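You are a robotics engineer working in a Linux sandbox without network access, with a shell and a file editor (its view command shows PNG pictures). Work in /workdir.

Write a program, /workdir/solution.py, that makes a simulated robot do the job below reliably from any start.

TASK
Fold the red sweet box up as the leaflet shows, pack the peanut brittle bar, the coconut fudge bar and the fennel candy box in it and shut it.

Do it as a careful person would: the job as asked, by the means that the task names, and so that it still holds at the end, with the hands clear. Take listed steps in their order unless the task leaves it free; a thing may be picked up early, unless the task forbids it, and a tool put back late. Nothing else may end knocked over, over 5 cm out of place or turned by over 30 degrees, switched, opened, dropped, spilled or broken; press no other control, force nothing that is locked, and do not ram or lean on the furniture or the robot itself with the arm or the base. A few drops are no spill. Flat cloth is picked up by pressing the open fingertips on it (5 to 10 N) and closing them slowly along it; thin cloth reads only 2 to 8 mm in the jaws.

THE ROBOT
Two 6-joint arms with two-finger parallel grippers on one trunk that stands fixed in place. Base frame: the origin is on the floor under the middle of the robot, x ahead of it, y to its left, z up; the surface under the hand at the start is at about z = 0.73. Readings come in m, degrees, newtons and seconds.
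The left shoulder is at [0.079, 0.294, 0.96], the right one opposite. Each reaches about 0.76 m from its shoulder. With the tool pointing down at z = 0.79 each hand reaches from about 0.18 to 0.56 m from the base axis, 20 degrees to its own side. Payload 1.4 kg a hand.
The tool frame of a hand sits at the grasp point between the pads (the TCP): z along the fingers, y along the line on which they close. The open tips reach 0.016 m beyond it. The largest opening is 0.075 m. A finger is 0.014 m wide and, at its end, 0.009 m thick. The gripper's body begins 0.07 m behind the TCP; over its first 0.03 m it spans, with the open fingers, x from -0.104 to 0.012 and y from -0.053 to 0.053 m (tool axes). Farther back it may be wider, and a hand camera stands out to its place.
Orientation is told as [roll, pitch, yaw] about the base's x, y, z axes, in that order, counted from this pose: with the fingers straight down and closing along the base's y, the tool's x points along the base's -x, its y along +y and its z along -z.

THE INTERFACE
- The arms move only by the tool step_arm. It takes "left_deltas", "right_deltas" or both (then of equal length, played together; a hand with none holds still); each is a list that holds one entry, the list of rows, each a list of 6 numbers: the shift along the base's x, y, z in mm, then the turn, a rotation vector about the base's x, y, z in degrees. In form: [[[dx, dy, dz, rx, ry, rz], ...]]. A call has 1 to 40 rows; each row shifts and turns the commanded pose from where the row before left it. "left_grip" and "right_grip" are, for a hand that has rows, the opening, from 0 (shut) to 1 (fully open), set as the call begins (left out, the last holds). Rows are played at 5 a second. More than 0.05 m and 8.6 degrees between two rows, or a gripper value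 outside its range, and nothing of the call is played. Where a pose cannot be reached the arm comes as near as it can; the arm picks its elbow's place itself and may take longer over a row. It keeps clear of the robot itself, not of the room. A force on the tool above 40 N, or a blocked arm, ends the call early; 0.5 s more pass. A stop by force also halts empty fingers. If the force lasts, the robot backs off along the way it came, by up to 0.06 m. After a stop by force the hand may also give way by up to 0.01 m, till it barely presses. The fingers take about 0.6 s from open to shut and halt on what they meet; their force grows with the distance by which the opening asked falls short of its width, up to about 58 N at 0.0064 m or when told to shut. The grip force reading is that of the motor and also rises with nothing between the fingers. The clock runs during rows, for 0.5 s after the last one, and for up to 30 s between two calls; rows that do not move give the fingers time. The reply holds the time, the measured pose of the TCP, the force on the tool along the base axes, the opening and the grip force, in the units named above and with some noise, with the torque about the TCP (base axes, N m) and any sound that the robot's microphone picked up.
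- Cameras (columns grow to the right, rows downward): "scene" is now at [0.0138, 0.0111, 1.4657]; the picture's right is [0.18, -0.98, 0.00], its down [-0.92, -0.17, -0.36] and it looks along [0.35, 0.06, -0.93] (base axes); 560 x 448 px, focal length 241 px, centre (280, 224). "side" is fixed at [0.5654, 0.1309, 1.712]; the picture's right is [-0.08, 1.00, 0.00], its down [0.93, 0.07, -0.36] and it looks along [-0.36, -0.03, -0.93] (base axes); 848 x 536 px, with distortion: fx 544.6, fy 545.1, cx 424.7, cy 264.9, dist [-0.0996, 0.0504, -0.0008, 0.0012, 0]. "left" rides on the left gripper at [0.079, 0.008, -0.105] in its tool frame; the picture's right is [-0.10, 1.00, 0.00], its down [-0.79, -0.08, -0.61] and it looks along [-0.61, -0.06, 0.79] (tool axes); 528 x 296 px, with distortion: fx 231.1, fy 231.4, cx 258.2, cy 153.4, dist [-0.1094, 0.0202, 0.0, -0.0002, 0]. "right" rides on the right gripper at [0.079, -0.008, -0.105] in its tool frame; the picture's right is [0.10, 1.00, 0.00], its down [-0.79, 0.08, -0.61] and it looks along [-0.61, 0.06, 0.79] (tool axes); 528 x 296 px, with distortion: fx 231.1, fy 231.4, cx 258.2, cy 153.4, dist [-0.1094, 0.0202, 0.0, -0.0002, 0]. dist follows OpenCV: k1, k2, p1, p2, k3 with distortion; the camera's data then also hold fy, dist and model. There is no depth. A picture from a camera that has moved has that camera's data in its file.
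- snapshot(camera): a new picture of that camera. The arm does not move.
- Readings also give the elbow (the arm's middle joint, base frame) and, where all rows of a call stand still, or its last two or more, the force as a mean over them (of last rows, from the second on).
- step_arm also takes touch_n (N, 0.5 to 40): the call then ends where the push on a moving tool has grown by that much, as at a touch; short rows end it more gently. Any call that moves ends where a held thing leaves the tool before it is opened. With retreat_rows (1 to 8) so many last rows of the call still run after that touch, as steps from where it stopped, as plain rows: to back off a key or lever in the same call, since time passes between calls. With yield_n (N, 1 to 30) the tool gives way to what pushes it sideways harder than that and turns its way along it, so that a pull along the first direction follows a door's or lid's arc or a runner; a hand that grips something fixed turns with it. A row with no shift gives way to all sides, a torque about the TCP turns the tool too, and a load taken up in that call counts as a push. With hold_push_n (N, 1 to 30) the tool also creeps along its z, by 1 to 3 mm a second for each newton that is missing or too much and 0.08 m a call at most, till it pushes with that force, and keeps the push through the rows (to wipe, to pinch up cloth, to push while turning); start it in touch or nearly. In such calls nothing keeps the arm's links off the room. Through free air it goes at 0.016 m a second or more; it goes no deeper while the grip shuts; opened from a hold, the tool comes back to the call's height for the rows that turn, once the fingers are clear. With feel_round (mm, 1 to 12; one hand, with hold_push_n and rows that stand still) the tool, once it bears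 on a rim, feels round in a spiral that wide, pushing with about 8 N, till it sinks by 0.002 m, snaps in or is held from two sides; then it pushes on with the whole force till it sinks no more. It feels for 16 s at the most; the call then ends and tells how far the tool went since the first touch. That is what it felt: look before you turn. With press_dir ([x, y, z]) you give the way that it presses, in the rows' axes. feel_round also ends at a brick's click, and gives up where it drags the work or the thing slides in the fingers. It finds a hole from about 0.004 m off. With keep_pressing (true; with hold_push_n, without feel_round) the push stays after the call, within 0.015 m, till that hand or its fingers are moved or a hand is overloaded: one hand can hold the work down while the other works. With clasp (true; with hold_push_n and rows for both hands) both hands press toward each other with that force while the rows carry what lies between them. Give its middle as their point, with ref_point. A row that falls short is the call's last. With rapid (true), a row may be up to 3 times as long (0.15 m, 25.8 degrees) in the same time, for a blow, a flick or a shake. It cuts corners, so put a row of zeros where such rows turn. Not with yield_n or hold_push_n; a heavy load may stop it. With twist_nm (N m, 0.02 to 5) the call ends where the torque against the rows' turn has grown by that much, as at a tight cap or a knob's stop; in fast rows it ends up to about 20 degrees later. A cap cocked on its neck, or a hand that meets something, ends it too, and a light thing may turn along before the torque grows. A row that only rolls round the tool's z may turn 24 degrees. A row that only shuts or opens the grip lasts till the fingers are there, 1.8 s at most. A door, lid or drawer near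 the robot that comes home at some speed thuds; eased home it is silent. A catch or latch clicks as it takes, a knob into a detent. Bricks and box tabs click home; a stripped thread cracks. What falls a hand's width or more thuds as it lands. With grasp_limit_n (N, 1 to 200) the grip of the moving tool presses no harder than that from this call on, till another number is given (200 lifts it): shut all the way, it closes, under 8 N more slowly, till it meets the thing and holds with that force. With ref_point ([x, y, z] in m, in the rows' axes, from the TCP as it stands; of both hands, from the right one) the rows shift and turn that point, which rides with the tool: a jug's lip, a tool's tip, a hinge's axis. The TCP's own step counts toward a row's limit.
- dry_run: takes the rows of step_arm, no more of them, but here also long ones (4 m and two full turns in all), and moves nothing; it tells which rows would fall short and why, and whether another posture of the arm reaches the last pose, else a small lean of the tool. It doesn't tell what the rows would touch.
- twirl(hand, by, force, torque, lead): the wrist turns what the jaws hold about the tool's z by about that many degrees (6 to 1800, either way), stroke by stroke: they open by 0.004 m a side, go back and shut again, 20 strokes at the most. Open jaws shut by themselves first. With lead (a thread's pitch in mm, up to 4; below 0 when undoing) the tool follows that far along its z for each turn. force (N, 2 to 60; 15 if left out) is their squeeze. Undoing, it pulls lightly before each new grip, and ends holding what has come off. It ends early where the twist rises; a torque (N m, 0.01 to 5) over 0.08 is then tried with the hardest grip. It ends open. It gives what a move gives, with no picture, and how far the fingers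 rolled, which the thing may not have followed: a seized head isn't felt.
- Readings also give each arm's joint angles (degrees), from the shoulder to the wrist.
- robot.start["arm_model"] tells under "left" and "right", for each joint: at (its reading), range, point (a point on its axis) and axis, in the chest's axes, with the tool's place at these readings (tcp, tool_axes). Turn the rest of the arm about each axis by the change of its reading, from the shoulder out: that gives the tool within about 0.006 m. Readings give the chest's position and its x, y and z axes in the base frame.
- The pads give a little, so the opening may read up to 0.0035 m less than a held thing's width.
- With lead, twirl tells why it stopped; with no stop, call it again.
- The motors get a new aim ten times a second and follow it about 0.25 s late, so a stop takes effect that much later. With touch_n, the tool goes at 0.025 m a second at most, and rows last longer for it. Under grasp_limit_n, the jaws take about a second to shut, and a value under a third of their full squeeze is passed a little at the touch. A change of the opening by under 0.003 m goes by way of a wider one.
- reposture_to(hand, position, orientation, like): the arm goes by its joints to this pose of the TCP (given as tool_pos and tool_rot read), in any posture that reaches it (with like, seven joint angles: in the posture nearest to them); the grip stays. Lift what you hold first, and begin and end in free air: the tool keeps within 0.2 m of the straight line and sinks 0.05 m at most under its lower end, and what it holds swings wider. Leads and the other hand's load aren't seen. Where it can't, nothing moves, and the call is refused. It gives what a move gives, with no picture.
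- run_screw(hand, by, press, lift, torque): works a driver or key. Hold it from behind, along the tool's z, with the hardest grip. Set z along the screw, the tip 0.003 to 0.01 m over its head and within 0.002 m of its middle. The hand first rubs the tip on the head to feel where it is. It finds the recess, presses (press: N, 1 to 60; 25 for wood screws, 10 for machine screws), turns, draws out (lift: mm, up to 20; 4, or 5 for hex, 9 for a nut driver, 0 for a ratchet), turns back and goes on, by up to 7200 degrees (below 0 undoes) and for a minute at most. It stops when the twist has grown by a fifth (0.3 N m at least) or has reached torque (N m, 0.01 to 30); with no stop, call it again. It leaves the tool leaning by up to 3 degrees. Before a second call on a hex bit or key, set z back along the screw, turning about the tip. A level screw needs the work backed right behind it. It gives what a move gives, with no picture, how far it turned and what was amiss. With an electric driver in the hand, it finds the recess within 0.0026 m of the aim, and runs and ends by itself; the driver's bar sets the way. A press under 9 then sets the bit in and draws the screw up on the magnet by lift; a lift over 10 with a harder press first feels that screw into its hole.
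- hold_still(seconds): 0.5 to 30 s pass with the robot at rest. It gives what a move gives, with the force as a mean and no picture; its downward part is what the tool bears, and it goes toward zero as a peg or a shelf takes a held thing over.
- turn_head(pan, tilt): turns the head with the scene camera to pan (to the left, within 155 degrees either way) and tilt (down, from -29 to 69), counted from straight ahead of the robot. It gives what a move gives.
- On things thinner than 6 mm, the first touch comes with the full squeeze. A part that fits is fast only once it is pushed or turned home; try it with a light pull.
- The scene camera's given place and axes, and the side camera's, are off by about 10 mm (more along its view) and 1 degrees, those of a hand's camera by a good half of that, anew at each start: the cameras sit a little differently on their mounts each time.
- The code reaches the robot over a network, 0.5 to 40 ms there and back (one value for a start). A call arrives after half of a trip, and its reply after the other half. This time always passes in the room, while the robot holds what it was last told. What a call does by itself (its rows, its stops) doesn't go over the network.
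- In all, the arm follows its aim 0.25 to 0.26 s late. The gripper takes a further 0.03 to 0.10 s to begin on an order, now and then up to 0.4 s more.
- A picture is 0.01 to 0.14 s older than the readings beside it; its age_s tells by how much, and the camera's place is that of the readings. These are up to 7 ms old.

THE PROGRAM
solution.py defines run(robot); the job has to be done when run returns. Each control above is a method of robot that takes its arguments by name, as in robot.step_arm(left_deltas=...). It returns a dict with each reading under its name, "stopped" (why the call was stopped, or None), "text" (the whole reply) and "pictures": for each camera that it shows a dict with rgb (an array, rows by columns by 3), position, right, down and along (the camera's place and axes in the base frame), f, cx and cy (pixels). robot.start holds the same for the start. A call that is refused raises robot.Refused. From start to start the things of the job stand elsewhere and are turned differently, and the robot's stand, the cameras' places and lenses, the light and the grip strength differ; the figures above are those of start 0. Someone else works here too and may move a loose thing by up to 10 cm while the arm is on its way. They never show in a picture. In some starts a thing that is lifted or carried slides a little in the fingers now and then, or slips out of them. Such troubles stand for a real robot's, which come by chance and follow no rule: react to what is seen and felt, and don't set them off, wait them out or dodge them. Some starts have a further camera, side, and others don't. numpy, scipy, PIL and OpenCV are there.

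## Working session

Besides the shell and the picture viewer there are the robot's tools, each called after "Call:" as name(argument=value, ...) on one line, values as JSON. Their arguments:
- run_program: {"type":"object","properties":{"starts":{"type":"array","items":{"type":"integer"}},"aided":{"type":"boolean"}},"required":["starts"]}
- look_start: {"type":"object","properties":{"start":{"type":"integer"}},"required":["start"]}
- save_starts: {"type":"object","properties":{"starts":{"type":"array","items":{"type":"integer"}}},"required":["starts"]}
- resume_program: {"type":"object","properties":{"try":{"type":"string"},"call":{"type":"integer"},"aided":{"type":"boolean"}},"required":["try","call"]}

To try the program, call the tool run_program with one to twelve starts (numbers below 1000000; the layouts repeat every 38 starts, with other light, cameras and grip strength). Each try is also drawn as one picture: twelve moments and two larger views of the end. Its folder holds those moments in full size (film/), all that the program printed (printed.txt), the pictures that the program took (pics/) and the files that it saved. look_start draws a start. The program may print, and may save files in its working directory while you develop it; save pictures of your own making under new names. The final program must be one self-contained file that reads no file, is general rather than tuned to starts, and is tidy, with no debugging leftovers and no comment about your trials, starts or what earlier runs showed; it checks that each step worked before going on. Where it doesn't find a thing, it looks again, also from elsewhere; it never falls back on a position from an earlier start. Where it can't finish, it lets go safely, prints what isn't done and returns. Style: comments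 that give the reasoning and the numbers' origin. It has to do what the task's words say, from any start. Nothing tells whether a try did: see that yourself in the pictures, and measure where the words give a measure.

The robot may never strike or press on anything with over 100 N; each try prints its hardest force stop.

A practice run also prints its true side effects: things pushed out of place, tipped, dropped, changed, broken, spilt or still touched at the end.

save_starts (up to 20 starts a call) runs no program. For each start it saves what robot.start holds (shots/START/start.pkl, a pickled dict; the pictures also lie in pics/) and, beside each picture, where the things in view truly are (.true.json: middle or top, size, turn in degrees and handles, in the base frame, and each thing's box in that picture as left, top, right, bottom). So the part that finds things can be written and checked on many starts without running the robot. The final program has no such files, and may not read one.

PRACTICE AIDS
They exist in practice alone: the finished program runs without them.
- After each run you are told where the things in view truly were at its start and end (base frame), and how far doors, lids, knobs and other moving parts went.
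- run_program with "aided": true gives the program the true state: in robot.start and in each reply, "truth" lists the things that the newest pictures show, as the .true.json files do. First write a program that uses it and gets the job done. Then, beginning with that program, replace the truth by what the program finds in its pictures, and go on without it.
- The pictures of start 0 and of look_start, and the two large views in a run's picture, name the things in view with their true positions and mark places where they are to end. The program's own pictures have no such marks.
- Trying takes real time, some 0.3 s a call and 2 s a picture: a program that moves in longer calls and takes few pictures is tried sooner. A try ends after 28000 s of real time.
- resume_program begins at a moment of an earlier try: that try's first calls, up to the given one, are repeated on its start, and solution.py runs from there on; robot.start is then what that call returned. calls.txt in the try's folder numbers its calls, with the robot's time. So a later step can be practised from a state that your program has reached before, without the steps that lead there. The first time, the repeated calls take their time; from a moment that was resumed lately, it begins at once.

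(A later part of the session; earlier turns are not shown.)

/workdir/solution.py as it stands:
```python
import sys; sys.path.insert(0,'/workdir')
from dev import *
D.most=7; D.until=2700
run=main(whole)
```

```bash
cd /workdir; cat src/80*.py
```

```text
# ---------------------------------------------------------------------------------------------------- folding

# A crease springs back to about 0.6 x (the greatest angle that it has had - 11), a little less after a short hold.
# So whatever has to stand upright by itself is folded to 150 or more and held there.

FINE_FINGER = finger_points(2, 56)
CORNER = np.array([6, 0, 16.])      # the edge of the fingertips that is lowest when the hand leans toward its camera


def touch(name, angles, spot, turn, width=0):
    """The pose with these axes in which a fingertip over a spot of a panel just touches its outside.

    With open jaws, it is the finger at +y that touches.
    """
    pose = panel(name, angles)
    point = fingertip(width)
    fingers = FINE_FINGER + Y * width / 2 if width else np.vstack([FINE_FINGER, FINE_FINGER * (1, -1, 1)])
    flat = (fingers - point) @ turn[:3, :3].T @ pose[:3, :3] + (*spot, 0)
    over = SHEET.read(OUTSIDE[NAMES.index(name)], flat) <= 0
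    return at(put(pose, np.array([*spot, -flat[over, 2].max()])), turn, point)


def fingertip(width):
    return TIP + Y * (width / 2 + 4.5) if width else TIP


def keyed(keys, value):
    """Interpolate in a table whose first column rises."""
    first, *others = np.transpose(keys)
    return [np.interp(value, first, column) for column in others]


class Straddle:
    """Lifts a panel that lies flat. One finger stands against its edge, the other presses on its crease; they squeeze
    the panel between them and tilt it up about the crease. It then stays high enough for a finger to get under it."""

    def __init__(self, edge, out, turn, tilt):
        self.edge, self.out, self.turn, self.tilt = np.array([*edge, 0.]), out, turn, tilt
        self.sign = np.sign(turn[:3, 1] @ out)              # which finger is the outer one
        self.outer = np.array([5, self.sign * OPEN / 2, 16])

    def leaning(self, angle):
        return screw(twist(np.cross(self.out, Z)), angle) @ self.turn

    def inner(self, width):
        return np.array([5, -self.sign * (width / 2 + 9), 16])

    def poses(self):
        first = at(self.edge + 4 * self.out, self.leaning(-6), self.outer)
        return [first, moved(first, 30 * Z), self.pressing()[1]]

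    def pressing(self):
        return [at(self.edge - self.out, self.leaning(-2.5), self.outer),
                at(self.edge - 68 * self.out, self.leaning(self.tilt), self.inner(55))]

    def play(self, hand):
        first, out = self.poses()[0], self.out
        hand.approach(moved(first, 30 * Z), OPEN)
        hand.job.fresh = False
        hand.move(moved(first, np.outer([8, 2], Z)), step=6)
        hand.move(first, force=.5, point=self.outer)
        hand.move(moved(first, -5 * out), force=-.5 * (Z + out), point=self.outer, step=3)
        hand.move(self.pressing()[0], force=14, point=(5, -10 * self.sign, 16))
        hand.move(grip=0, squeeze=9, wait=5)
        if hand.width < 55:                                 # the outer finger slid over the edge
            hand.move(backed(hand.there(), 8), force=0, grip=OPEN, step=8)
            hand.move(backed(hand.there(), 40), step=20)
            return
        inner = self.inner(hand.width)
        foot = put(hand.here(), inner) * (1, 1, 0) + CARD * Z
        hand.move(at(foot, self.leaning(-2.5), inner), force=18, point=inner, grip=0, squeeze=17)
        tilts = np.r_[0, np.linspace(4, self.tilt, 8)]
        hand.move(at(foot + np.outer(tilts, out) / 10, self.leaning(tilts), inner))
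        if hand.width > 48:
            hand.job.wait(2)
        foot += 8 * out
        if hand.width < 25:                                 # the jaws have slipped shut; opened under load they would jam
            hand.move(force=0)
        hand.move(at(foot + 6 * Z, self.leaning(self.tilt), inner), force=0, grip=OPEN, step=8)
        hand.move(at(foot + np.outer([8, 8, 50], Z), self.leaning([self.tilt - 15, 10, 0]), inner))


def scoop_poses(grip, angle, length, reach):
    """The way into the pinch grip(angle, reach) of a panel at this angle, the lower finger passing under its edge."""
    aim = max(angle, 45)
    pose = grip(aim, reach + 4)
    below = -pose[:3, 1] * np.sign(pose[2, 1])
    first = moved(pose, below * max(length * sin(aim - angle) - 18, 0))
    return [backed(first, 34), first, pose, grip(aim, reach)]


def scoop(hand, poses):
    hand.approach(poses[0], 50)
    hand.job.fresh = False
    hand.move(poses[1], step=12)
    hand.move(*poses[2:], grip=18, step=4)
    shut_jaws(hand)


def release(hand, width, distance):
    hand.move(grip=width, wait=2)
    hand.move(backed(hand.there(), distance))


# ---- leaflet step 2: the front and back walls

def front_pinch(angle, reach=44):
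    return pinch('front', {'front': angle}, (-35, -59 - reach), rx(90) @ tilted(15, 0, 90))


def back_pinch(angle, reach=39):
    """The back wall is taken by its ear. Past 140 the ears' lower edges jam on the side panels unless they bend back."""
    angles = {'back': angle, 'back ear': np.interp(angle, (100, 145), (0, -23))}
    return pinch('back ear', angles, (127, 59 + reach), rx(-90) @ tilted(22, 0, -90))


def overfolding_place(hand, wall, grip):
    """Where the hand can fold a wall right over; None if sweets had to be set aside for it first."""
    job, needs = hand.job, Needs(hand, [grip(angle) for angle in (90, 120, 156)])
    place, _ = best_place(job, [needs], job.angles | {wall: 90})
    return None if make_way(job, lying(*way_to(job, place).T), needs.poses) else place


def overfold(hand, grip, start, place, end, force, point):
    """Fold a long wall over and bring it back upright. The table bears the push, so the box needs no holding."""
    bend(hand, grip, start, 90, 5)
    reach = put(hand.here(), TIP)[2] - CARD / 2             # how deep the jaws really hold
    if hand.other.holding:
        hand.other.retreat()                                # the lid is about to swing over that hand
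        hand.other.park()
    hand.move(force=3)
    carry(hand, place, 3)
    bend(hand, partial(grip, reach=reach), 90, 120, 5)
    bend(hand, partial(grip, reach=reach), 120, end, force, point)
    hand.job.wait(12)
    bend(hand, partial(grip, reach=reach), end, 88, 0)
    release(hand, 24, 50)


def fold_front(job):
    angle = job.angles['front']
    lift = Straddle((job.rng.uniform(18, 26), -59 - 65 * cos(angle)), -Y, rz(5) @ tilted(15, 0, 90), 48)
    poses = scoop_poses(front_pinch, max(angle, 18), 67, 44) + [front_pinch(90)]
    if angle < 18:
        hand = lay_out(job, poses + lift.poses(), lift.pressing())
    else:
        hand = lay_out(job, poses, []) if angle < 60 else arrange(job, poses)
    if hand and angle < 18:
        lift.play(hand)
        hand.expect({'front': 24})
    elif hand and (place := overfolding_place(hand, 'front', front_pinch)) is not None:
        scoop(hand, scoop_poses(front_pinch, job.angles['front'], 67, 44))
        job.expect({'front': 88, 'front ear': -20, 'left front ear': -20}, {'front': 65, 'front ear': 0, 'left front ear': 0})
        overfold(hand, front_pinch, max(angle, 45), place, 155, 7, TIP)


def fold_back(job):
    def lift(angle):
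        """The back wall's only free edge is that of its ear, in the notch beside the lid's wing."""
        return Straddle((117, 59 + 61 * cos(angle)), Y, rz(-10.7) @ tilted(10, 0, 90), 48)

    angle = job.angles['back']
    if angle < 17:
        hand = arrange(job, lift(angle).poses(), pressing=lift(angle).pressing(), held=True)
        lift(job.angles['back']).play(hand)
        return hand.expect({'back': 20 if angle > 8 else 13, 'back ear': 7})
    hand = arrange(job, scoop_poses(back_pinch, angle, 57, 39) + [back_pinch(90)], held=angle < 60)
    angle, place = job.angles['back'], overfolding_place(hand, 'back', back_pinch)
    if angle > 15 and place is not None:
        scoop(hand, scoop_poses(back_pinch, angle, 57, 39))
        job.expect({'back': 88, 'back ear': -9, 'left back ear': -9}, {'back': 65})
        overfold(hand, back_pinch, max(angle, 45), place, 156, 9, 45 * Z)       # the push acts at the ear's crease


# ---- step 3: the ears

# The hand's lean, pitch and yaw at each angle of the ear: it keeps clear of the other panels.
EAR_KEYS = {'back': [(-15, 50, 0, 15), (10, 50, 0, 15), (35, 50, 20, 15), (60, 50, 30, 15), (85, 40, 38, 15),
                     (110, 24, 38, 15), (130, 20, 38, 12), (175, 20, 38, 4)],
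            'front': [(-15, 30, 0, -55), (10, 30, 0, -55), (60, 12, 3, -55), (110, 20, 10, -55), (175, 20, 0, -55)]}


def fold_ear(job, side, wall):
    """A fingertip sweeps the ear round. It pushes low and far out, or the wall would lean instead."""
    name, end = wall + ' ear', 1 if wall == 'back' else -1

    def pose_at(angle):
        return touch(name, {wall: job.angles[wall], name: angle}, (137, 75 * end), tilted(*keyed(EAR_KEYS[wall], angle)))

    poses = [moved(pose_at(-25), (45, 0, 35)), moved(pose_at(70), (60, 0, 30))]
    hand = arrange(job, poses + [pose_at(angle) for angle in (-25, 10, 35, 60, 85, 110, 152)], [side], held=True)
    start = min(hand.angles[name] - 15, 60)
    hand.approach(moved(pose_at(start), (45, 0, 35)), 0)
    hand.expect({name: 92})
    hand.move(pose_at(start), step=15)
    for angle in ramp(start, 152, 5):
        poses = [pose_at(part) for part in ramp(angle - (152 - start) / 5, angle, 3)]
        hand.move(*poses, force=-1.6 * vector(sin(angle), end * cos(angle), 0))
    job.wait(4)
    hand.move(*[pose_at(angle) for angle in ramp(152, 110, 4)], force=0)
    hand.move(pose_at(85), moved(pose_at(70), [(0, 0, 0), (20, 0, 5), (60, 0, 30)]))


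def straighten_back(job, side):
    """Folding the ears pushes the back wall out, which lifts its ears into the way of the side walls. Pull it up by the lid."""
    def pose_at(back, lid):
        return pinch('lid', {'back': back, 'lid': lid}, (68, 205), rx(-90) @ tilted(62, 0, 90))

    start = job.angles['back'], job.angles['lid']
    hand = arrange(job, [backed(pose_at(*start), 95), pose_at(*start), pose_at(95, 5)], [side], held=True)
    start = job.angles['back'], job.angles['lid']
    hand.approach(backed(pose_at(*start), 95), 40)
    hand.expect({'back': 87, 'lid': 0})
    hand.move(pose_at(*start), step=15)
    shut_jaws(hand)
    bend(hand, pose_at, start, (95, 5), -2 * Y)
    job.wait(3)
    bend(hand, pose_at, (95, 5), (88, 0), 0)
    release(hand, 40, 95)


# ---- steps 4 and 5: the double side walls

def side_angles(outer, top, inner):
    return {'outer': outer, 'top': top, 'inner': inner}


ROLLED, SPRUNG = side_angles(90, 81, 99), side_angles(52, 45, 68)       # a side wall locked, and one that sprang open again


def side_pinch(total, reach=40, outer=0):
    rest = (total - outer) / 2
    return pinch('inner', side_angles(outer, rest, rest), (165.1 + reach, 0), tilted(90, 30))


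def top_pinch(outer, top, depth=160):
    """So deep a pinch that the jaws hold the narrow top strip, and its outer crease bends."""
    return pinch('top', side_angles(outer, top, 0), (depth, -8), tilted(90, 22), CORNER)


def crease_side(job, side):
    """Raise the outer wall, and fold the top crease: it is stiffer than the inner one and would stay flat in the roll."""
    def lift(total):
        return Straddle((165 + 63.4 * cos(total), job.rng.uniform(-20, -10)), X, rz(-5) @ tilted(0, 25), 44)

    def measure():
        return [job.angles[on_side(name, side)] for name in ('outer', 'top', 'inner')]

    poses = scoop_poses(side_pinch, 15, 66, 40) + [side_pinch(104, outer=92), top_pinch(50, 0), top_pinch(10, 95)]
    hand = arrange(job, poses + lift(0).poses(), [side], lift(0).pressing(), held=True)
    outer, total = measure()[0], sum(measure())
    if total < 13:
        lift(total).play(hand)
        return hand.expect({'outer': outer, 'inner': 22})
    scoop(hand, scoop_poses(lambda angle, reach: side_pinch(angle, reach, outer), total, 66, 40))
    hand.expect(side_angles(49, 47, 6), side_angles(45, 2, 10))

    def pose_at(outer, total):
        return side_pinch(total, outer=outer)

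    bend(hand, pose_at, (outer, max(total, 45)), (92, 104), -X)
    job.wait(3)
    bend(hand, pose_at, (92, 104), (50, 70), 0)
    hand.move(grip=30, wait=2)
    hand.move(top_pinch(47, 14, 200), top_pinch(47, 10, 175), top_pinch(47, 8), step=10)
    hand.move(top_pinch(47, 3), grip=10)
    shut_jaws(hand)
    last = 47, 3
    for angles, push, seconds in (((35, 35), 4, 0), ((10, 95), 6, 6), ((60, 45), 0, 0), ((91, 15), -2, 6), ((55, 50), 0, 0)):
        bend(hand, top_pinch, last, angles, push * vector(sin(angles[0]), 0, -cos(angles[0])))
        last = angles
        if seconds:
            job.wait(seconds)
    hand.move(grip=34, wait=2)
    hand.move(moved(backed(hand.there(), 80), [(-8, 0, 0), (70, 0, 10)]))


def cage(outer, top, inner):
    """The pose and opening with one fingertip on the outer wall and one on the inner wall, over the top."""
    angles = side_angles(outer, top, inner)
    low = put(panel('outer', angles), vector(122.3, -8, 0))
    highs = put(panel('inner', angles), vector(165.1 + np.arange(15, 40), -8, 0))
    high = highs[np.abs(norm(highs - low) - 72).argmin()]
    width = min(norm(high - low), 72)
    lean = min(atan2(high[2] - low[2], low[0] - high[0]), 70)
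    return at(high, tilted(lean, 25), CORNER + Y * width / 2), width


def astride(height, width=9):
    """The jaws upright astride the double wall, the outer pad on its outside."""
    return at((94.8, -8, height), tilted(0, 25), CORNER - Y * width / 2)


def roll_side(job, side):
    """The jaws roll the inner wall over the ears, squeeze the two walls together and press the tabs into their slots."""
    poses = [cage(50, 43, 13)[0], cage(90, 43, 13)[0], cage(91, 77, 62)[0], astride(22)]
    hand = arrange(job, poses + [backed(poses[0], 57)], [side], [astride(22)], held=True)
    outer, top, inner = (hand.angles[name] for name in ('outer', 'top', 'inner'))
    start = backed(cage(outer, top + 3, inner + 2)[0], 12)
    hand.approach(backed(start, 45), 72)
    hand.expect(ROLLED, SPRUNG)
    hand.move(start, step=15)
    for part, push in zip(np.split(ramp(outer, 90, 8), 2), (3, 6)):
        poses, widths = zip(*[cage(angle, top + 3, inner + 2) for angle in part])
        hand.move(*poses, force=-push * X, point=CORNER - Y * 36, step=8, turn=4)
    for total, angle, push in ((170, 62, 6), (190, 70, 5), (210, 74, 4), (230, 77, 3)):
        if total > 90 + top + inner or total == 230:
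            pose, width = cage(91, angle, total - 91 - angle)
            hand.move(pose, grip=width, force=vector(-push, 0, -2), point=CORNER - Y * width / 2, step=6, turn=4)
    press_tabs(hand)


def press_tabs(hand):
    # The tabs drag on the floor for the last degrees, which takes the full squeeze, low down.
    job = hand.job
    hand.move(astride(22, 34), grip=34, force=vector(-2, 0, -4), step=4, wait=2)
    hand.move(astride(22, 22), grip=22, force=-2 * X, wait=2)
    hand.move(astride(22), grip=0, force=0, wait=5)
    if hand.width < 12:
        # A hard squeeze holds the inner wall up by friction; under a light one it can be pushed down.
        hand.move(grip=0, squeeze=14, wait=4)
        for height, push in ((22, 12), (21, 18), (19, 22)):
            if not tabs_clicked(job):
                hand.move(astride(height), force=push, step=2, wait=2)
    hand.move(force=0)
    hand.move(grip=30, wait=3)
    hand.move(backed(hand.there(), 75), step=15)


def press_side(job, side):
    """For a side wall that stands rolled up, but is only wedged."""
    hand = arrange(job, [backed(astride(22, 34), 75), astride(22)], [side], [astride(22)], held=True)
    hand.approach(backed(astride(22, 34), 75), 34)
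    hand.expect(ROLLED, SPRUNG)
    hand.move(backed(astride(22, 34), 15), step=12)
    press_tabs(hand)


def tabs_clicked(job):
    return job.clicks >= 2 * len(job.locked) + 2


def rolled_up(job, side):
    angles = job.hands[side].angles
    return angles['outer'] > 82 and angles['outer'] + angles['top'] + angles['inner'] > 255


def fold_side(job, side):
    angles = job.hands[side].angles
    for wall in ('back', 'front'):
        if angles[wall + ' ear'] < 65 and angles['outer'] < 15:     # it has been knocked out again
            return fold_ear(job, side, wall)
    pulls = 0 if job.done[-1:] != [straighten_back] else 1 if job.done[-2:] != [straighten_back] * 2 else 2
    if rolled_up(job, side):
        step = press_side
    elif angles['outer'] < 30 or angles['top'] + angles['inner'] < 35:
        step = crease_side
    elif angles['back'] < (84.5, 81, 0)[pulls]:
        step = straighten_back
    else:
        step = roll_side
    step(job, side)
    job.done.append(step)


def side_locked(job, side):
    """A side wall is locked when both its tabs have clicked, or when it stays rolled up though pressed twice more."""
    if side not in job.locked and rolled_up(job, side) and (tabs_clicked(job) or job.done[-2:] == [press_side] * 2):
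        job.locked.append(side)
        job.clicks, job.done = 2 * len(job.locked), []
        job.angles |= {on_side(name, side): angle for name, angle in (ROLLED | {'front ear': 90, 'back ear': 90}).items()}
    return side in job.locked


# ---- steps 6 and 7: wings, flap and lid

def fold_wing(job, side):
    """One finger sweeps the wing round from behind; the jaws then squeeze it flat on the lid."""
    def turn():
        return rx(job.angles['back'] - 90) @ tilted(62, 0, 90)

    def pose_at(angle):
        # At first the push bends the lid forward with the wing.
        angles = {'back': job.angles['back'] + 4 * max(cos(angle), 0), 'lid': 8 * cos(max(angle, 0)), 'wing': angle}
        return touch('wing', angles, (128, 181), turn(), 55)

    def squeezing():
        return at(put(panel('lid', {'back': job.angles['back']}), vector(42, 181, 5)), turn())

    poses = [moved(backed(pose_at(-30), 40), 30 * X), pose_at(-30), pose_at(50), pose_at(135), squeezing()]
    hand = arrange(job, poses, [side], held=True)
    start = min(hand.angles['wing'] - 30, 20)
    hand.approach(moved(backed(pose_at(start), 40), 30 * X), 55)
    hand.expect({'wing': 100})
    hand.move(pose_at(start), step=15)
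    push = 4
    for end in (20, 50, 90, 135):
        direction = -vector(sin(end), cos(end), 0)
        hand.move(*map(pose_at, ramp(start, end, 4)), force=push * direction, point=fingertip(55), step=12)
        start, push = end, hand.insist(fingertip(55), direction)
    hand.move(squeezing(), force=0, grip=0, wait=4)
    job.wait(4)
    hand.move(grip=60, wait=2)
    hand.move(moved(hand.there(), (75, -10, 0)), step=15)
    hand.move(backed(hand.there(), 40))


def fold_flap(job):
    def pose_at(lid, flap):
        return pinch('flap', {'back': job.angles['back'], 'lid': lid, 'flap': flap}, (0, 271.5), rx(-90) @ tilted(35, 0, 90))

    hand = arrange(job, [moved(backed(pose_at(0, 0), 40), 25 * Z), pose_at(0, 0), pose_at(-6, 88)] + shutting_poses())
    start = job.angles['lid'], job.angles['flap']
    hand.approach(moved(backed(pose_at(*start), 40), 25 * Z), 40)
    hand.expect({'flap': 47, 'lid': 0})
    hand.move(backed(pose_at(*start), 30), pose_at(*start), step=15)
    shut_jaws(hand)
    hand.move(force=6)
    bend(hand, pose_at, start, (-6, 88), 6)
    job.wait(3)
    bend(hand, pose_at, (-6, 88), (0, 48), 0)
    release(hand, 34, 55)


def on_flap(back, lid, flap, reach):
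    return put(panel('flap', {'back': back, 'lid': lid, 'flap': flap}), vector(0, 238.5 + reach, 0))


def roof(lid, reach, pitch):
    """The pose and opening with the fingertips on the roof that the lid makes with the flap, folded to 114."""
    front, across, top = on_flap(90, lid, 114, reach), vector(0, cos(pitch), sin(pitch)), panel('lid', {'back': 90, 'lid': lid})
    width = (top[:3, 3] - front) @ top[:3, 2] / (across @ top[:3, 2])
    return at(front + across * width / 2, rx(pitch) @ tilted(35, 0, 90), CORNER), width


def shutting_poses():
    first = at(on_flap(90, 0, 47, 33), tilted(35, 0, 90), CORNER + 27 * Y)
    return [moved(first, 50 * Z), first, roof(36, 42, 0)[0], roof(66, 39, 14)[0], pressing_pose(10)]


def pressing_pose(y):
    return at((0, y, 68), tilted(35, 0, 90), CORNER - Y * OPEN / 2)


def tuck_lid(job):
    """One finger bends the flap under the lid, and the two keep it so while they lower the lid. So the flap's tip
    comes down inside the front wall; then the rear finger presses the lid home."""
    hand = arrange(job, shutting_poses())
    back, lid, flap = (job.angles[name] for name in ('back', 'lid', 'flap'))

    def pose_at(more, flap, width, reach=33):
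        return at(on_flap(back, lid + more, flap, reach), tilted(35, 0, 90), CORNER + Y * width / 2)

    hand.approach(moved(pose_at(0, flap, 54), (0, -1, 53)), 54)
    hand.expect({'lid': 90, 'flap': 88})
    hand.move(moved(pose_at(0, flap, 54), (0, 4, 8)), step=15)
    hand.move(pose_at(2, max(flap, 65), 54), pose_at(6, 92, 54), force=5, point=CORNER + 27 * Y, step=10)
    hand.move(pose_at(8, 97, 40, 38), grip=40, wait=1)
    pose, width = roof(lid + 12, 42, 0)
    hand.move(pose, force=vector(0, 2.5, -6), point=CORNER, step=6, wait=3)
    for angle, reach, pitch in ((25, 42, 0), (36, 42, 0), (46, 42, 5), (56, 41, 10), (66, 39, 14)):
        if angle > lid + 16:
            pose, width = roof(angle, reach, pitch)
            hand.move(pose, grip=width, force=vector(0, 1.5, -6), point=CORNER, step=8)
    for _ in range(5):
        short = put(hand.here(), CORNER + Y * width / 2)[2] - 72       # lower, the flap is well inside the front wall
        if short < 2:
            break
        hand.move(moved(hand.there(), -min(short + 2, 8) * Z), step=4)
    rear, open_rear = CORNER - Y * hand.width / 2, CORNER - Y * OPEN / 2
    spot = put(hand.here(), rear)
    hand.move(at(spot, rx(4) @ tilted(35, 0, 90), rear), force=4, point=open_rear, step=4)
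    hand.move(at(spot, tilted(35, 0, 90), open_rear), grip=OPEN, step=4)
    press_home(hand, spot[1] - 6)


def press_home(hand, y):
    hand.move(pressing_pose(y), force=7, point=CORNER - Y * OPEN / 2, step=5)
    hand.insist(CORNER - Y * OPEN / 2, -Z, 12)
    hand.job.wait(8)
    hand.move(force=0)
    hand.move(moved(hand.there(), (0, -5, 70)), step=15)


def shut_lid(job):
    if job.angles['lid'] < 62:
        return tuck_lid(job)
    hand = arrange(job, [pressing_pose(-10), moved(pressing_pose(-10), 60 * Z)])
    hand.approach(moved(pressing_pose(-10), 60 * Z), OPEN)
    hand.expect({'lid': 90, 'flap': 88})
    press_home(hand, -10)
```

```bash
cd /workdir; cat src/90*.py; cat dev.py; cat ed.py; cat build.py
```

```text
# ---------------------------------------------------------------------------------------------------- the job

def stages(job):
    """The job in the leaflet's order: what to reach, how to tell that it is reached, the step, and how often to try it."""
    def past(name, angle, side=RIGHT):
        return lambda: job.angles[on_side(name, side)] > angle

    yield 'raise the front wall', past('front', 80), partial(fold_front, job), 24
    yield 'raise the back wall', past('back', 84), partial(fold_back, job), 10
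    for side, wall in ((RIGHT, 'back'), (RIGHT, 'front'), (LEFT, 'back'), (LEFT, 'front')):
        yield f'fold in the {wall} ears', past(wall + ' ear', 75, side), partial(fold_ear, job, side, wall), 5
    for side in (LEFT, RIGHT):
        yield 'lock the side walls', partial(side_locked, job, side), partial(fold_side, job, side), 16
    for name in SWEETS:
        yield f'pack the {name}', partial(job.packed.__contains__, name), partial(pack, job, name), 8
    for side in (RIGHT, LEFT):
        yield "fold in the lid's wings", past('wing', 88, side), partial(fold_wing, job, side), 5
    yield 'fold the tuck flap', past('flap', 35), partial(fold_flap, job), 5
    yield 'shut the lid', past('lid', 86), partial(shut_lid, job), 6


def persist(job, reached, step, tries):
    """Look, and take the step again, until its aim is reached. Tells whether it was."""
    job.awkward = []
    for attempt in range(tries + 1):
        try:
            if job.tints:
                job.look()
            if reached():
                return True
            if attempt < tries:
                step()
        except Trouble as trouble:
            print('trouble:', trouble)
            if isinstance(trouble, OutOfReach) and job.tints:
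                job.awkward.append(place_of(job.box))
            job.recover()
    return False


def run(robot):
    job = Job(robot)
    todo = [('find the blank and the sweets', lambda: job.fresh, job.survey, 3), *stages(job)]
    while todo and persist(job, *todo[0][1:]):
        todo.pop(0)
    job.recover()
    print('Not done: ' + ', '.join(dict.fromkeys(stage[0] for stage in todo)) if todo else 'The box is packed and shut.')
"""Development hooks: logging, truth, pickled state."""
import sys,os,pickle,time,traceback,json,glob
sys.path.insert(0,'/workdir')
import built as B
from built import *
np.set_printoptions(precision=1,suppress=True,linewidth=220)
TRUTH={'front':'front wall','back':'back wall','lid':'lid','flap':'tuck flap'}
for n,w in (('','right'),('left ','left')): TRUTH.update({n+'front ear':w+' front ear',n+'back ear':w+' back ear',n+'outer':w+' outer wall',n+'top':w+' wall top',n+'inner':w+' inner wall',n+'wing':w+' lid wing'})
class D: n=0; truth={}; clock=0; log=None; shown={}; verbose=True
def log(*a):
    if D.log is None: D.log=open('log.txt','a')
    print(D.n,f'{D.clock:.0f}s',*a,file=D.log,flush=True)
def take(r):
    for t in r.get('truth') or []: D.truth[t['name'].replace('red sweet box ','')]=dict(t,n=D.n)
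    D.clock=r.get('clock',D.clock)
def true_box(T=None):
    T=T or D.truth; t=T['red sweet box']; y=t['yaw']; L,R=T.get('left outer wall'),T.get('right outer wall')
    if L and R and L.get('n')==R.get('n')==t.get('n'):
        d=np.array(R['centre'])-L['centre']; y2=atan2(d[1],d[0])
        if abs(wrap(y2-y))<.7: y=y2
    return lying(t['centre'][0]*1000,t['centre'][1]*1000,y)@shift(-Y*59*(1-cos(t['tilt'])))
def true_angles(T=None): T=T or D.truth; return {k:T[n]['now'] for k,n in TRUTH.items() if n in T}|{'base':T['red sweet box']['tilt']}
def true_sweet(n,T=None): t=(T or D.truth)[n]; return lying(t['centre'][0]*1000,t['centre'][1]*1000,t['yaw'])
def state(job):
    return dict(job={k:v for k,v in job.__dict__.items() if k not in ('robot','hands')},hands={s:{k:v for k,v in h.__dict__.items() if k!='job'} for s,h in job.hands.items()},n=D.n,truth=dict(D.truth))
def save(job,tag=''):
    os.makedirs('st',exist_ok=True); pickle.dump(state(job),open(f'st/{D.n:04d}{tag}.pkl','wb'))
def load(path,robot=None):
    S=pickle.load(open(path,'rb')); job=Job.__new__(Job); job.__dict__.update(S['job']); job.robot=robot; job.hands={}
    for s,d in S['hands'].items(): h=Hand.__new__(Hand); h.__dict__.update(d); h.job=job; job.hands[s]=h
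    D.n=S['n']; D.truth=S['truth']
    if robot:
        take(robot.start)
        for h in job.hands.values(): h.read(robot.start)
    return job
def _slim(self):
    d={k:v for k,v in self.__dict__.items() if k not in ('redness','card','rgb','patches')}; d['png']=cv2.imencode('.png',self.rgb)[1]; return d
def _fat(self,d):
    self.__dict__.update(d); self.rgb=cv2.imdecode(d['png'],1); del self.png; self.develop()
View.__getstate__=_slim; View.__setstate__=_fat
def hook(cls,name):
    def deco(f):
        old=getattr(cls,name); setattr(cls,name,lambda *a,**k:f(old,*a,**k)); return f
    return deco
@hook(Job,'call')
def _(old,job,control,**k):
    r=old(job,control,**k); D.n+=1; take(r)
    if control=='dry_run':
        if 'fall short' in r['text']: log('DRY',r['text'][:150])
        return r
    odd={k:v for k,v in r.items() if not any(k.endswith(e) for e in ('stopped','text','clock','_pos','_rot','_force','mean force','_torque','_width','angles','_elbow','z of','chest position','chest axes','tilt','truth','pictures','so far','taken'))}
    if odd or r.get('stopped'): log('NOTE',r.get('stopped') or '',odd)
    return r
@hook(Hand,'snap')
def _(old,hand):
    v=old(hand); v.n=D.n; v.truth=dict(D.truth); os.makedirs('views',exist_ok=True); pickle.dump(v,open(f'views/{D.n:04d}.pkl','wb')); return v
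def changes():
    now={k:round(v) for k,v in true_angles().items()}; ch={k:v for k,v in now.items() if abs(v-D.shown.get(k,0))>1}; D.shown={**D.shown,**ch}
    return ' '.join(f"{k.replace('left ','L').replace(' ','')}={v}" for k,v in ch.items())
@hook(Hand,'go')
def _(old,hand,*a,**k):
    f=sys._getframe(2)
    while f.f_code.co_name in ('move','go','_','<lambda>','approach'): f=f.f_back
    r=old(hand,*a,**k)
    if D.verbose:
        job=hand.job; s=f'{f.f_code.co_name}:{f.f_lineno} {hand.name[0]}'; pt=hand.point if hand.force.any() else TIP; e=put(hand.pose(),pt)-put(hand.aim,pt)
        if job.box is not None:
            M=(job.box@hand.mirror)[:3,:3].T; s+=f' {np.rint(put(hand.here(),put(hand.flip,pt))).astype(int)} err{np.rint(M@e).astype(int)}{np.rint(difference(hand.here(),hand.there())[3:]).astype(int)} F{M@hand.force}'
        s+=f' w{hand.width:.1f} {changes()}'+(f' R{norm(np.array(r[hand.name+"_force"])):.0f}' if norm(hand.force)>10 else '')
        if D.G is not None: d=place_of(inv(job.box)@D.G@true_box()); s+=f" | box{d} t{D.truth['red sweet box']['tilt']}"
        log(s)
    return r
def main(f):
    def run(robot):
        take(robot.start); t0=time.time()
        try: f(robot)
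        except Exception as e:
            log(traceback.format_exc()); print('EXC',D.n,repr(e),traceback.format_exc().split('\n')[-4].strip())
        print('calls',D.n,'clock',round(D.clock),'real',round(time.time()-t0),'cpu',round(time.process_time()))
    return run
# ---- aided tracking: log the tracker's error, fall back on the truth when it is wrong
D.G=None; D.aid=False; D.troubles=0; D.most=6; D.until=1e9
class Enough(Exception): pass
def errors(box,angles,G,T=None):
    tb=G@true_box(T); ta=true_angles(T); d=place_of(inv(tb)@box); e={k:angles[k]-v for k,v in ta.items()}
    for n in ('','left '):
        if n+'inner' in e and n+'top' in e: e[n+'inner']+=e[n+'top']; e[n+'top']/=4
    return d,e,tb,ta
@hook(Job,'survey')
def _(old,job):
    old(job)
    if 'red sweet box' in D.truth:
        D.G=job.G=job.box@inv(true_box()); log('SURVEY',place_of(D.G),[(n[:6],place_of(inv(D.G@true_sweet(n))@p)) for n,p in job.sweets.items() if n in D.truth])
    save(job,'survey')
@hook(Job,'track')
def _(old,job,views):
    os.makedirs('looks',exist_ok=True); t=time.process_time()
    pickle.dump(dict(box=job.box,angles=job.angles,outcomes=job.outcomes,locked=list(job.locked),packed={n:job.sweets[n] for n in job.packed},views=[v.n for v in views],truth=dict(D.truth),G=D.G,
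        hold={s:(h.holding,h.pose()) for s,h in job.hands.items()}),open(f'looks/{D.n:04d}.pkl','wb'))
    fit=old(job,views); s='LOOK '+(f"{len(views)}v {fit.matched} {fit.share:.2f} {fit.stray:.3f} {'' if fit.sound else 'UNSOUND '}cpu{time.process_time()-t:.1f} ")
    if D.G is None:
        log(s,*( [place_of(fit.box)+(0,0,90),' '.join(f"{k.replace('left ','L').replace(' ','')}={v:.0f}" for k,v in fit.angles.items() if abs(v)>3)] if fit else [])); return fit
    T={k:t for k,t in D.truth.items() if t['n']>=views[0].n-1 or k=='red sweet box'}
    d,e,tb,ta=errors(fit.box if fit else job.box,fit.angles if fit else job.angles,D.G,T); bad={k:round(v) for k,v in e.items() if abs(v)>3.5}
    wrong=fit.sound and (max([abs(v) for v in e.values()]+[0])>8 or norm(d[:2])>6 or abs(d[2])>2.5)
    log(s,place_of(tb)+(0,0,90),'err',d,bad,'WRONG' if wrong else '')
    if wrong and D.aid:
        fit.box=tb; fit.angles={**job.angles,**ta}
    return fit
@hook(Job,'recover')
def _(old,job):
    if sys.exc_info()[0]:
        log('TROUBLE',repr(sys.exc_info()[1]),[f'{f.name}:{f.lineno}' for f in traceback.extract_tb(sys.exc_info()[2]) if f.name not in ('_','<lambda>')][1:]); D.troubles+=1
        if D.troubles>D.most: raise Enough('troubles')
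    old(job)
def traced(name,after):
    f=getattr(B,name)
    def g(*a,**k): r=f(*a,**k); after(r,*a); return r
    setattr(B,name,g)
traced('best_place',lambda r,job,*a:log('PLACE',r[0]+(0,0,90),r[1].hand.name,rate(job,r[0][None],r[1],*a[1:])))
def _persist(job,reached,step,tries,old=B.persist):
    name=getattr(step,'func',step).__name__.replace('<lambda>','survey')+str(getattr(step,'args',(0,))[1:]).replace(',)',')').replace(' ','').replace("'",''); log('STAGE',name); n=[0]
    def counted():
        n[0]+=1; log('TRY',name,n[0]); D.job=job
        if D.clock>D.until: raise Enough('clock')
        if n[0]>D.tries.get(name.split('(')[0],3): raise Enough('tries '+name)
        if job.tints: save(job)
        step()
    ok=old(job,reached,counted,tries); D.report.append(f"{name.replace('fold_','')[:14]}:{n[0]}{'' if ok else '!'}"); return ok
D.tries={'fold_front':11,'fold_side':9,'fold_back':6}
B.persist=_persist; D.report=[]
B.print=lambda *a:log('PRINT',*a)
def whole(robot):
    try: B.run(robot)
    finally: print(' '.join(D.report),'troubles',D.troubles)
def sub(f,a,b):
    f=f if '.' in f else __import__('glob').glob(f'/workdir/src/{f}*')[0]
    s=open(f).read(); assert s.count(a)==1,(f,s.count(a),a); open(f,'w').write(s.replace(a,b))
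import glob,sys
def text(): return '\n\n'.join(open(f).read().rstrip('\n')+'\n' for f in sorted(glob.glob('/workdir/src/*.py')))
if __name__=='__main__':
    open('/workdir/built.py','w').write(text())
    if 'final' in sys.argv: open('/workdir/solution.py','w').write(text())
```

```bash
cd /workdir; cat t42.py; echo ----; cat t35.py; echo ----; cat t63.py; echo ---; cat t67.py; echo ---; cat ff.sh; echo; wc -l fake.py; ls runs | tail -50; df -h /workdir | tail -1
```

```text
from t35 import *
ims=[]
for d in sys.argv[1:]:
    job,views=get('runs/'+d)
    job.room.survey(views,job.tints,[put(job.box,o) for o in OUTLINES]+[put(p,solid(n)) for n,p in job.sweets.items() if p is not None])
    im=picture(job,views)[50:,30:-30].copy(); cv2.putText(im,d,(5,15),0,.5,(255,255,255),1); ims.append(cv2.resize(im,None,fx=2,fy=2))
from vw import grid
grid(ims,2)
----
from dev import *
import built
np.set_printoptions(precision=2)
def get(d):
    job=load(glob.glob(d+'/st/*survey.pkl')[0]); views=[pickle.load(open(f,'rb')) for f in sorted(glob.glob(d+'/views/*.pkl'))]; views=[v for v in views if v.n<=D.n]
    for v in views: v.settle(job.hands[v.side])
    return job,views
def picture(job,views):
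    im=np.stack([on_floor(views,[v.rgb[...,k].astype(float) for v in views]) for k in range(3)],-1)*1.6
    e=lambda m:m&~grown(m,-1)
    im[e(job.room.free>0)]=(0,255,255); im[e(job.room.table>0)]=(255,255,0); im[job.room.posts<0]=(0,0,255)
    for n,p in job.sweets.items():
        if p is not None: im[e(FLOOR.fill(put(p,footprint(n,6))))]=(255,0,255)
    return np.clip(im,0,255).astype(np.uint8)[::-1,::-1]
if __name__=='__main__':
    job,views=get(sys.argv[1]); print(job.tints)
    for v in views:
        f=Fit([v],job.box,{},(40,40,25,5,5,8),slack=(0,0)); print(v.n,v.side,v.joints.round(),f.expected,f.matched,difference(f.box,job.box))
    G=job.box@inv(true_box())
    for n in SWEETS:
        (L,W,H),c=SWEETS[n]; T=G@true_sweet(n)
        for v in views:
            P=put(T,vector(*np.mgrid[-.6:.61:.05,-.66:.67:.11],0).reshape(-1,3)*(L,W,0)+Z*H); S=vector(*np.mgrid[-.6:.61:.05,-.66:.67:.11],0).reshape(-1,3)
            if v.sees(P).all():
                C=look_up(colours(v)-job.tints[v.side],project(v.camera,P)); lab=(np.abs(S[:,0]+.145)<.27)&(np.abs(S[:,1])<.35); ins=np.abs(S).max(1)<.5
                print(n[:6],v.n,np.percentile(C[lab],[25,50,75],axis=0).T.ravel(),np.percentile(C[ins&~lab],[25,50,75],axis=0).T.ravel(),round(norm(v.camera[:3,3]-T[:3,3])))
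    cv2.imwrite('v/a.png',cv2.resize(picture(job,views),None,fx=3,fy=3)[...,::-1])
----
from dev import *
import re
out,S=pickle.load(open('runs/096_start3/dry.pkl','rb')); R=Hand.__new__(Hand); R.__dict__.update(S['hands'][RIGHT])
def each(poses,balls=BALLS,beam=BEAM):
    c,r=put(poses,balls[:,:3]),balls[:,3]; b=np.maximum(beam[0]-c,c-beam[1]); return norm(np.maximum(b,0))+np.minimum(b.max(-1),0)-r
P=[];Q=[];free=[];other=0
for path,t in out:
    m=re.search(r'\(row (\d+): ([^;]*); short by ([\d.]+) m',t)
    if not m: free.append(R.forward(path[-1])[0]); continue
    k=int(m.group(1))-1
    if 'body' not in m.group(2) or k<9: other+=1; continue
    P.append(R.forward((path[k]+path[k-1])/2)[0]); Q.append((path[k]+path[k-1])/2)
P=np.array(P); Q=np.array(Q); free=np.array(free)
if __name__=='__main__':
    print(len(P),len(free),other); E=each(P); print(np.percentile(E.min(1),[0,5,25,50,75,95,100]))
    for k in range(6): s=E.argmin(1)==k; print(k,s.sum(),np.percentile(E[s,k],[0,25,50,75,100]) if s.any() else '')
    for i in np.argsort(-E.min(1))[:14]: print(P[i,:3,3].round(),P[i,:3,2].round(2),P[i,:3,0].round(2),E[i].round(),Q[i].round())
---
from dev import *
for s in range(38):
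    T={}
    for f in glob.glob(f'shots/{s}/**/*.true.json',recursive=True):
        J=json.load(open(f)); J=J if isinstance(J,list) else J.get('things',J)
        for t in J: T[t['name']]=t
    l=T.get('leaflet'); b=T['red sweet box']; a=l['yaw']+90 if l else 0; t=vector(-sin(a),cos(a))
    print(s,'box',np.rint(np.array(b['centre'][:2])*1000),b['yaw']+90,'| leaf',a,'wall t',round(np.array(l['centre'][:2])@t*1000+210) if l else None,'|',' '.join(f"{np.rint(np.array(T[n]['centre'][:2])*1000).astype(int)}{int(T[n]['yaw']%180)}" for n in SWEETS if n in T))
---
#!/bin/bash
# ff.sh run starts... : fake runs, two at a time
r=$1; shift
printf "%s\n" "$@" | xargs -P2 -I{} sh -c "OMP_NUM_THREADS=1 timeout 400 python3 fake.py runs/${r}_start{} > f{}.txt 2>&1"
for s in "$@"; do echo "== $s"; cat f$s.txt | sed -E 's/ +/ /g; s/\.[0-9]+//g; s/\. / /g; s/\.\]/]/g; s/ True sim.*//' | tr '\n' ';' | sed -E 's/fold in the //g; s/ place //g; s/ brittle bar| fudge bar| candy box//g'; echo; done

70 fake.py
079_start3
080_start3
081_start3
082_start3
083_start3
084_start3
085_start3
086_start3
087_start0
087_start14
087_start16
087_start28
087_start3
087_start6
088_start3
089_start16
089_start28
089_start3
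089_start5
090_start3
091_start14
091_start3
091_start5
091_start6
091_start9
092_start0
092_start14
092_start16
092_start2
092_start28
092_start3
092_start31
092_start5
092_start6
092_start9
093_start16
094_start0
095_start0
095_start1
095_start10
095_start11
095_start14
095_start22
095_start3
095_start34
095_start4
095_start6
095_start7
095_start8
096_start3
/dev/vda        252G  5.4G   76G   7% /
```

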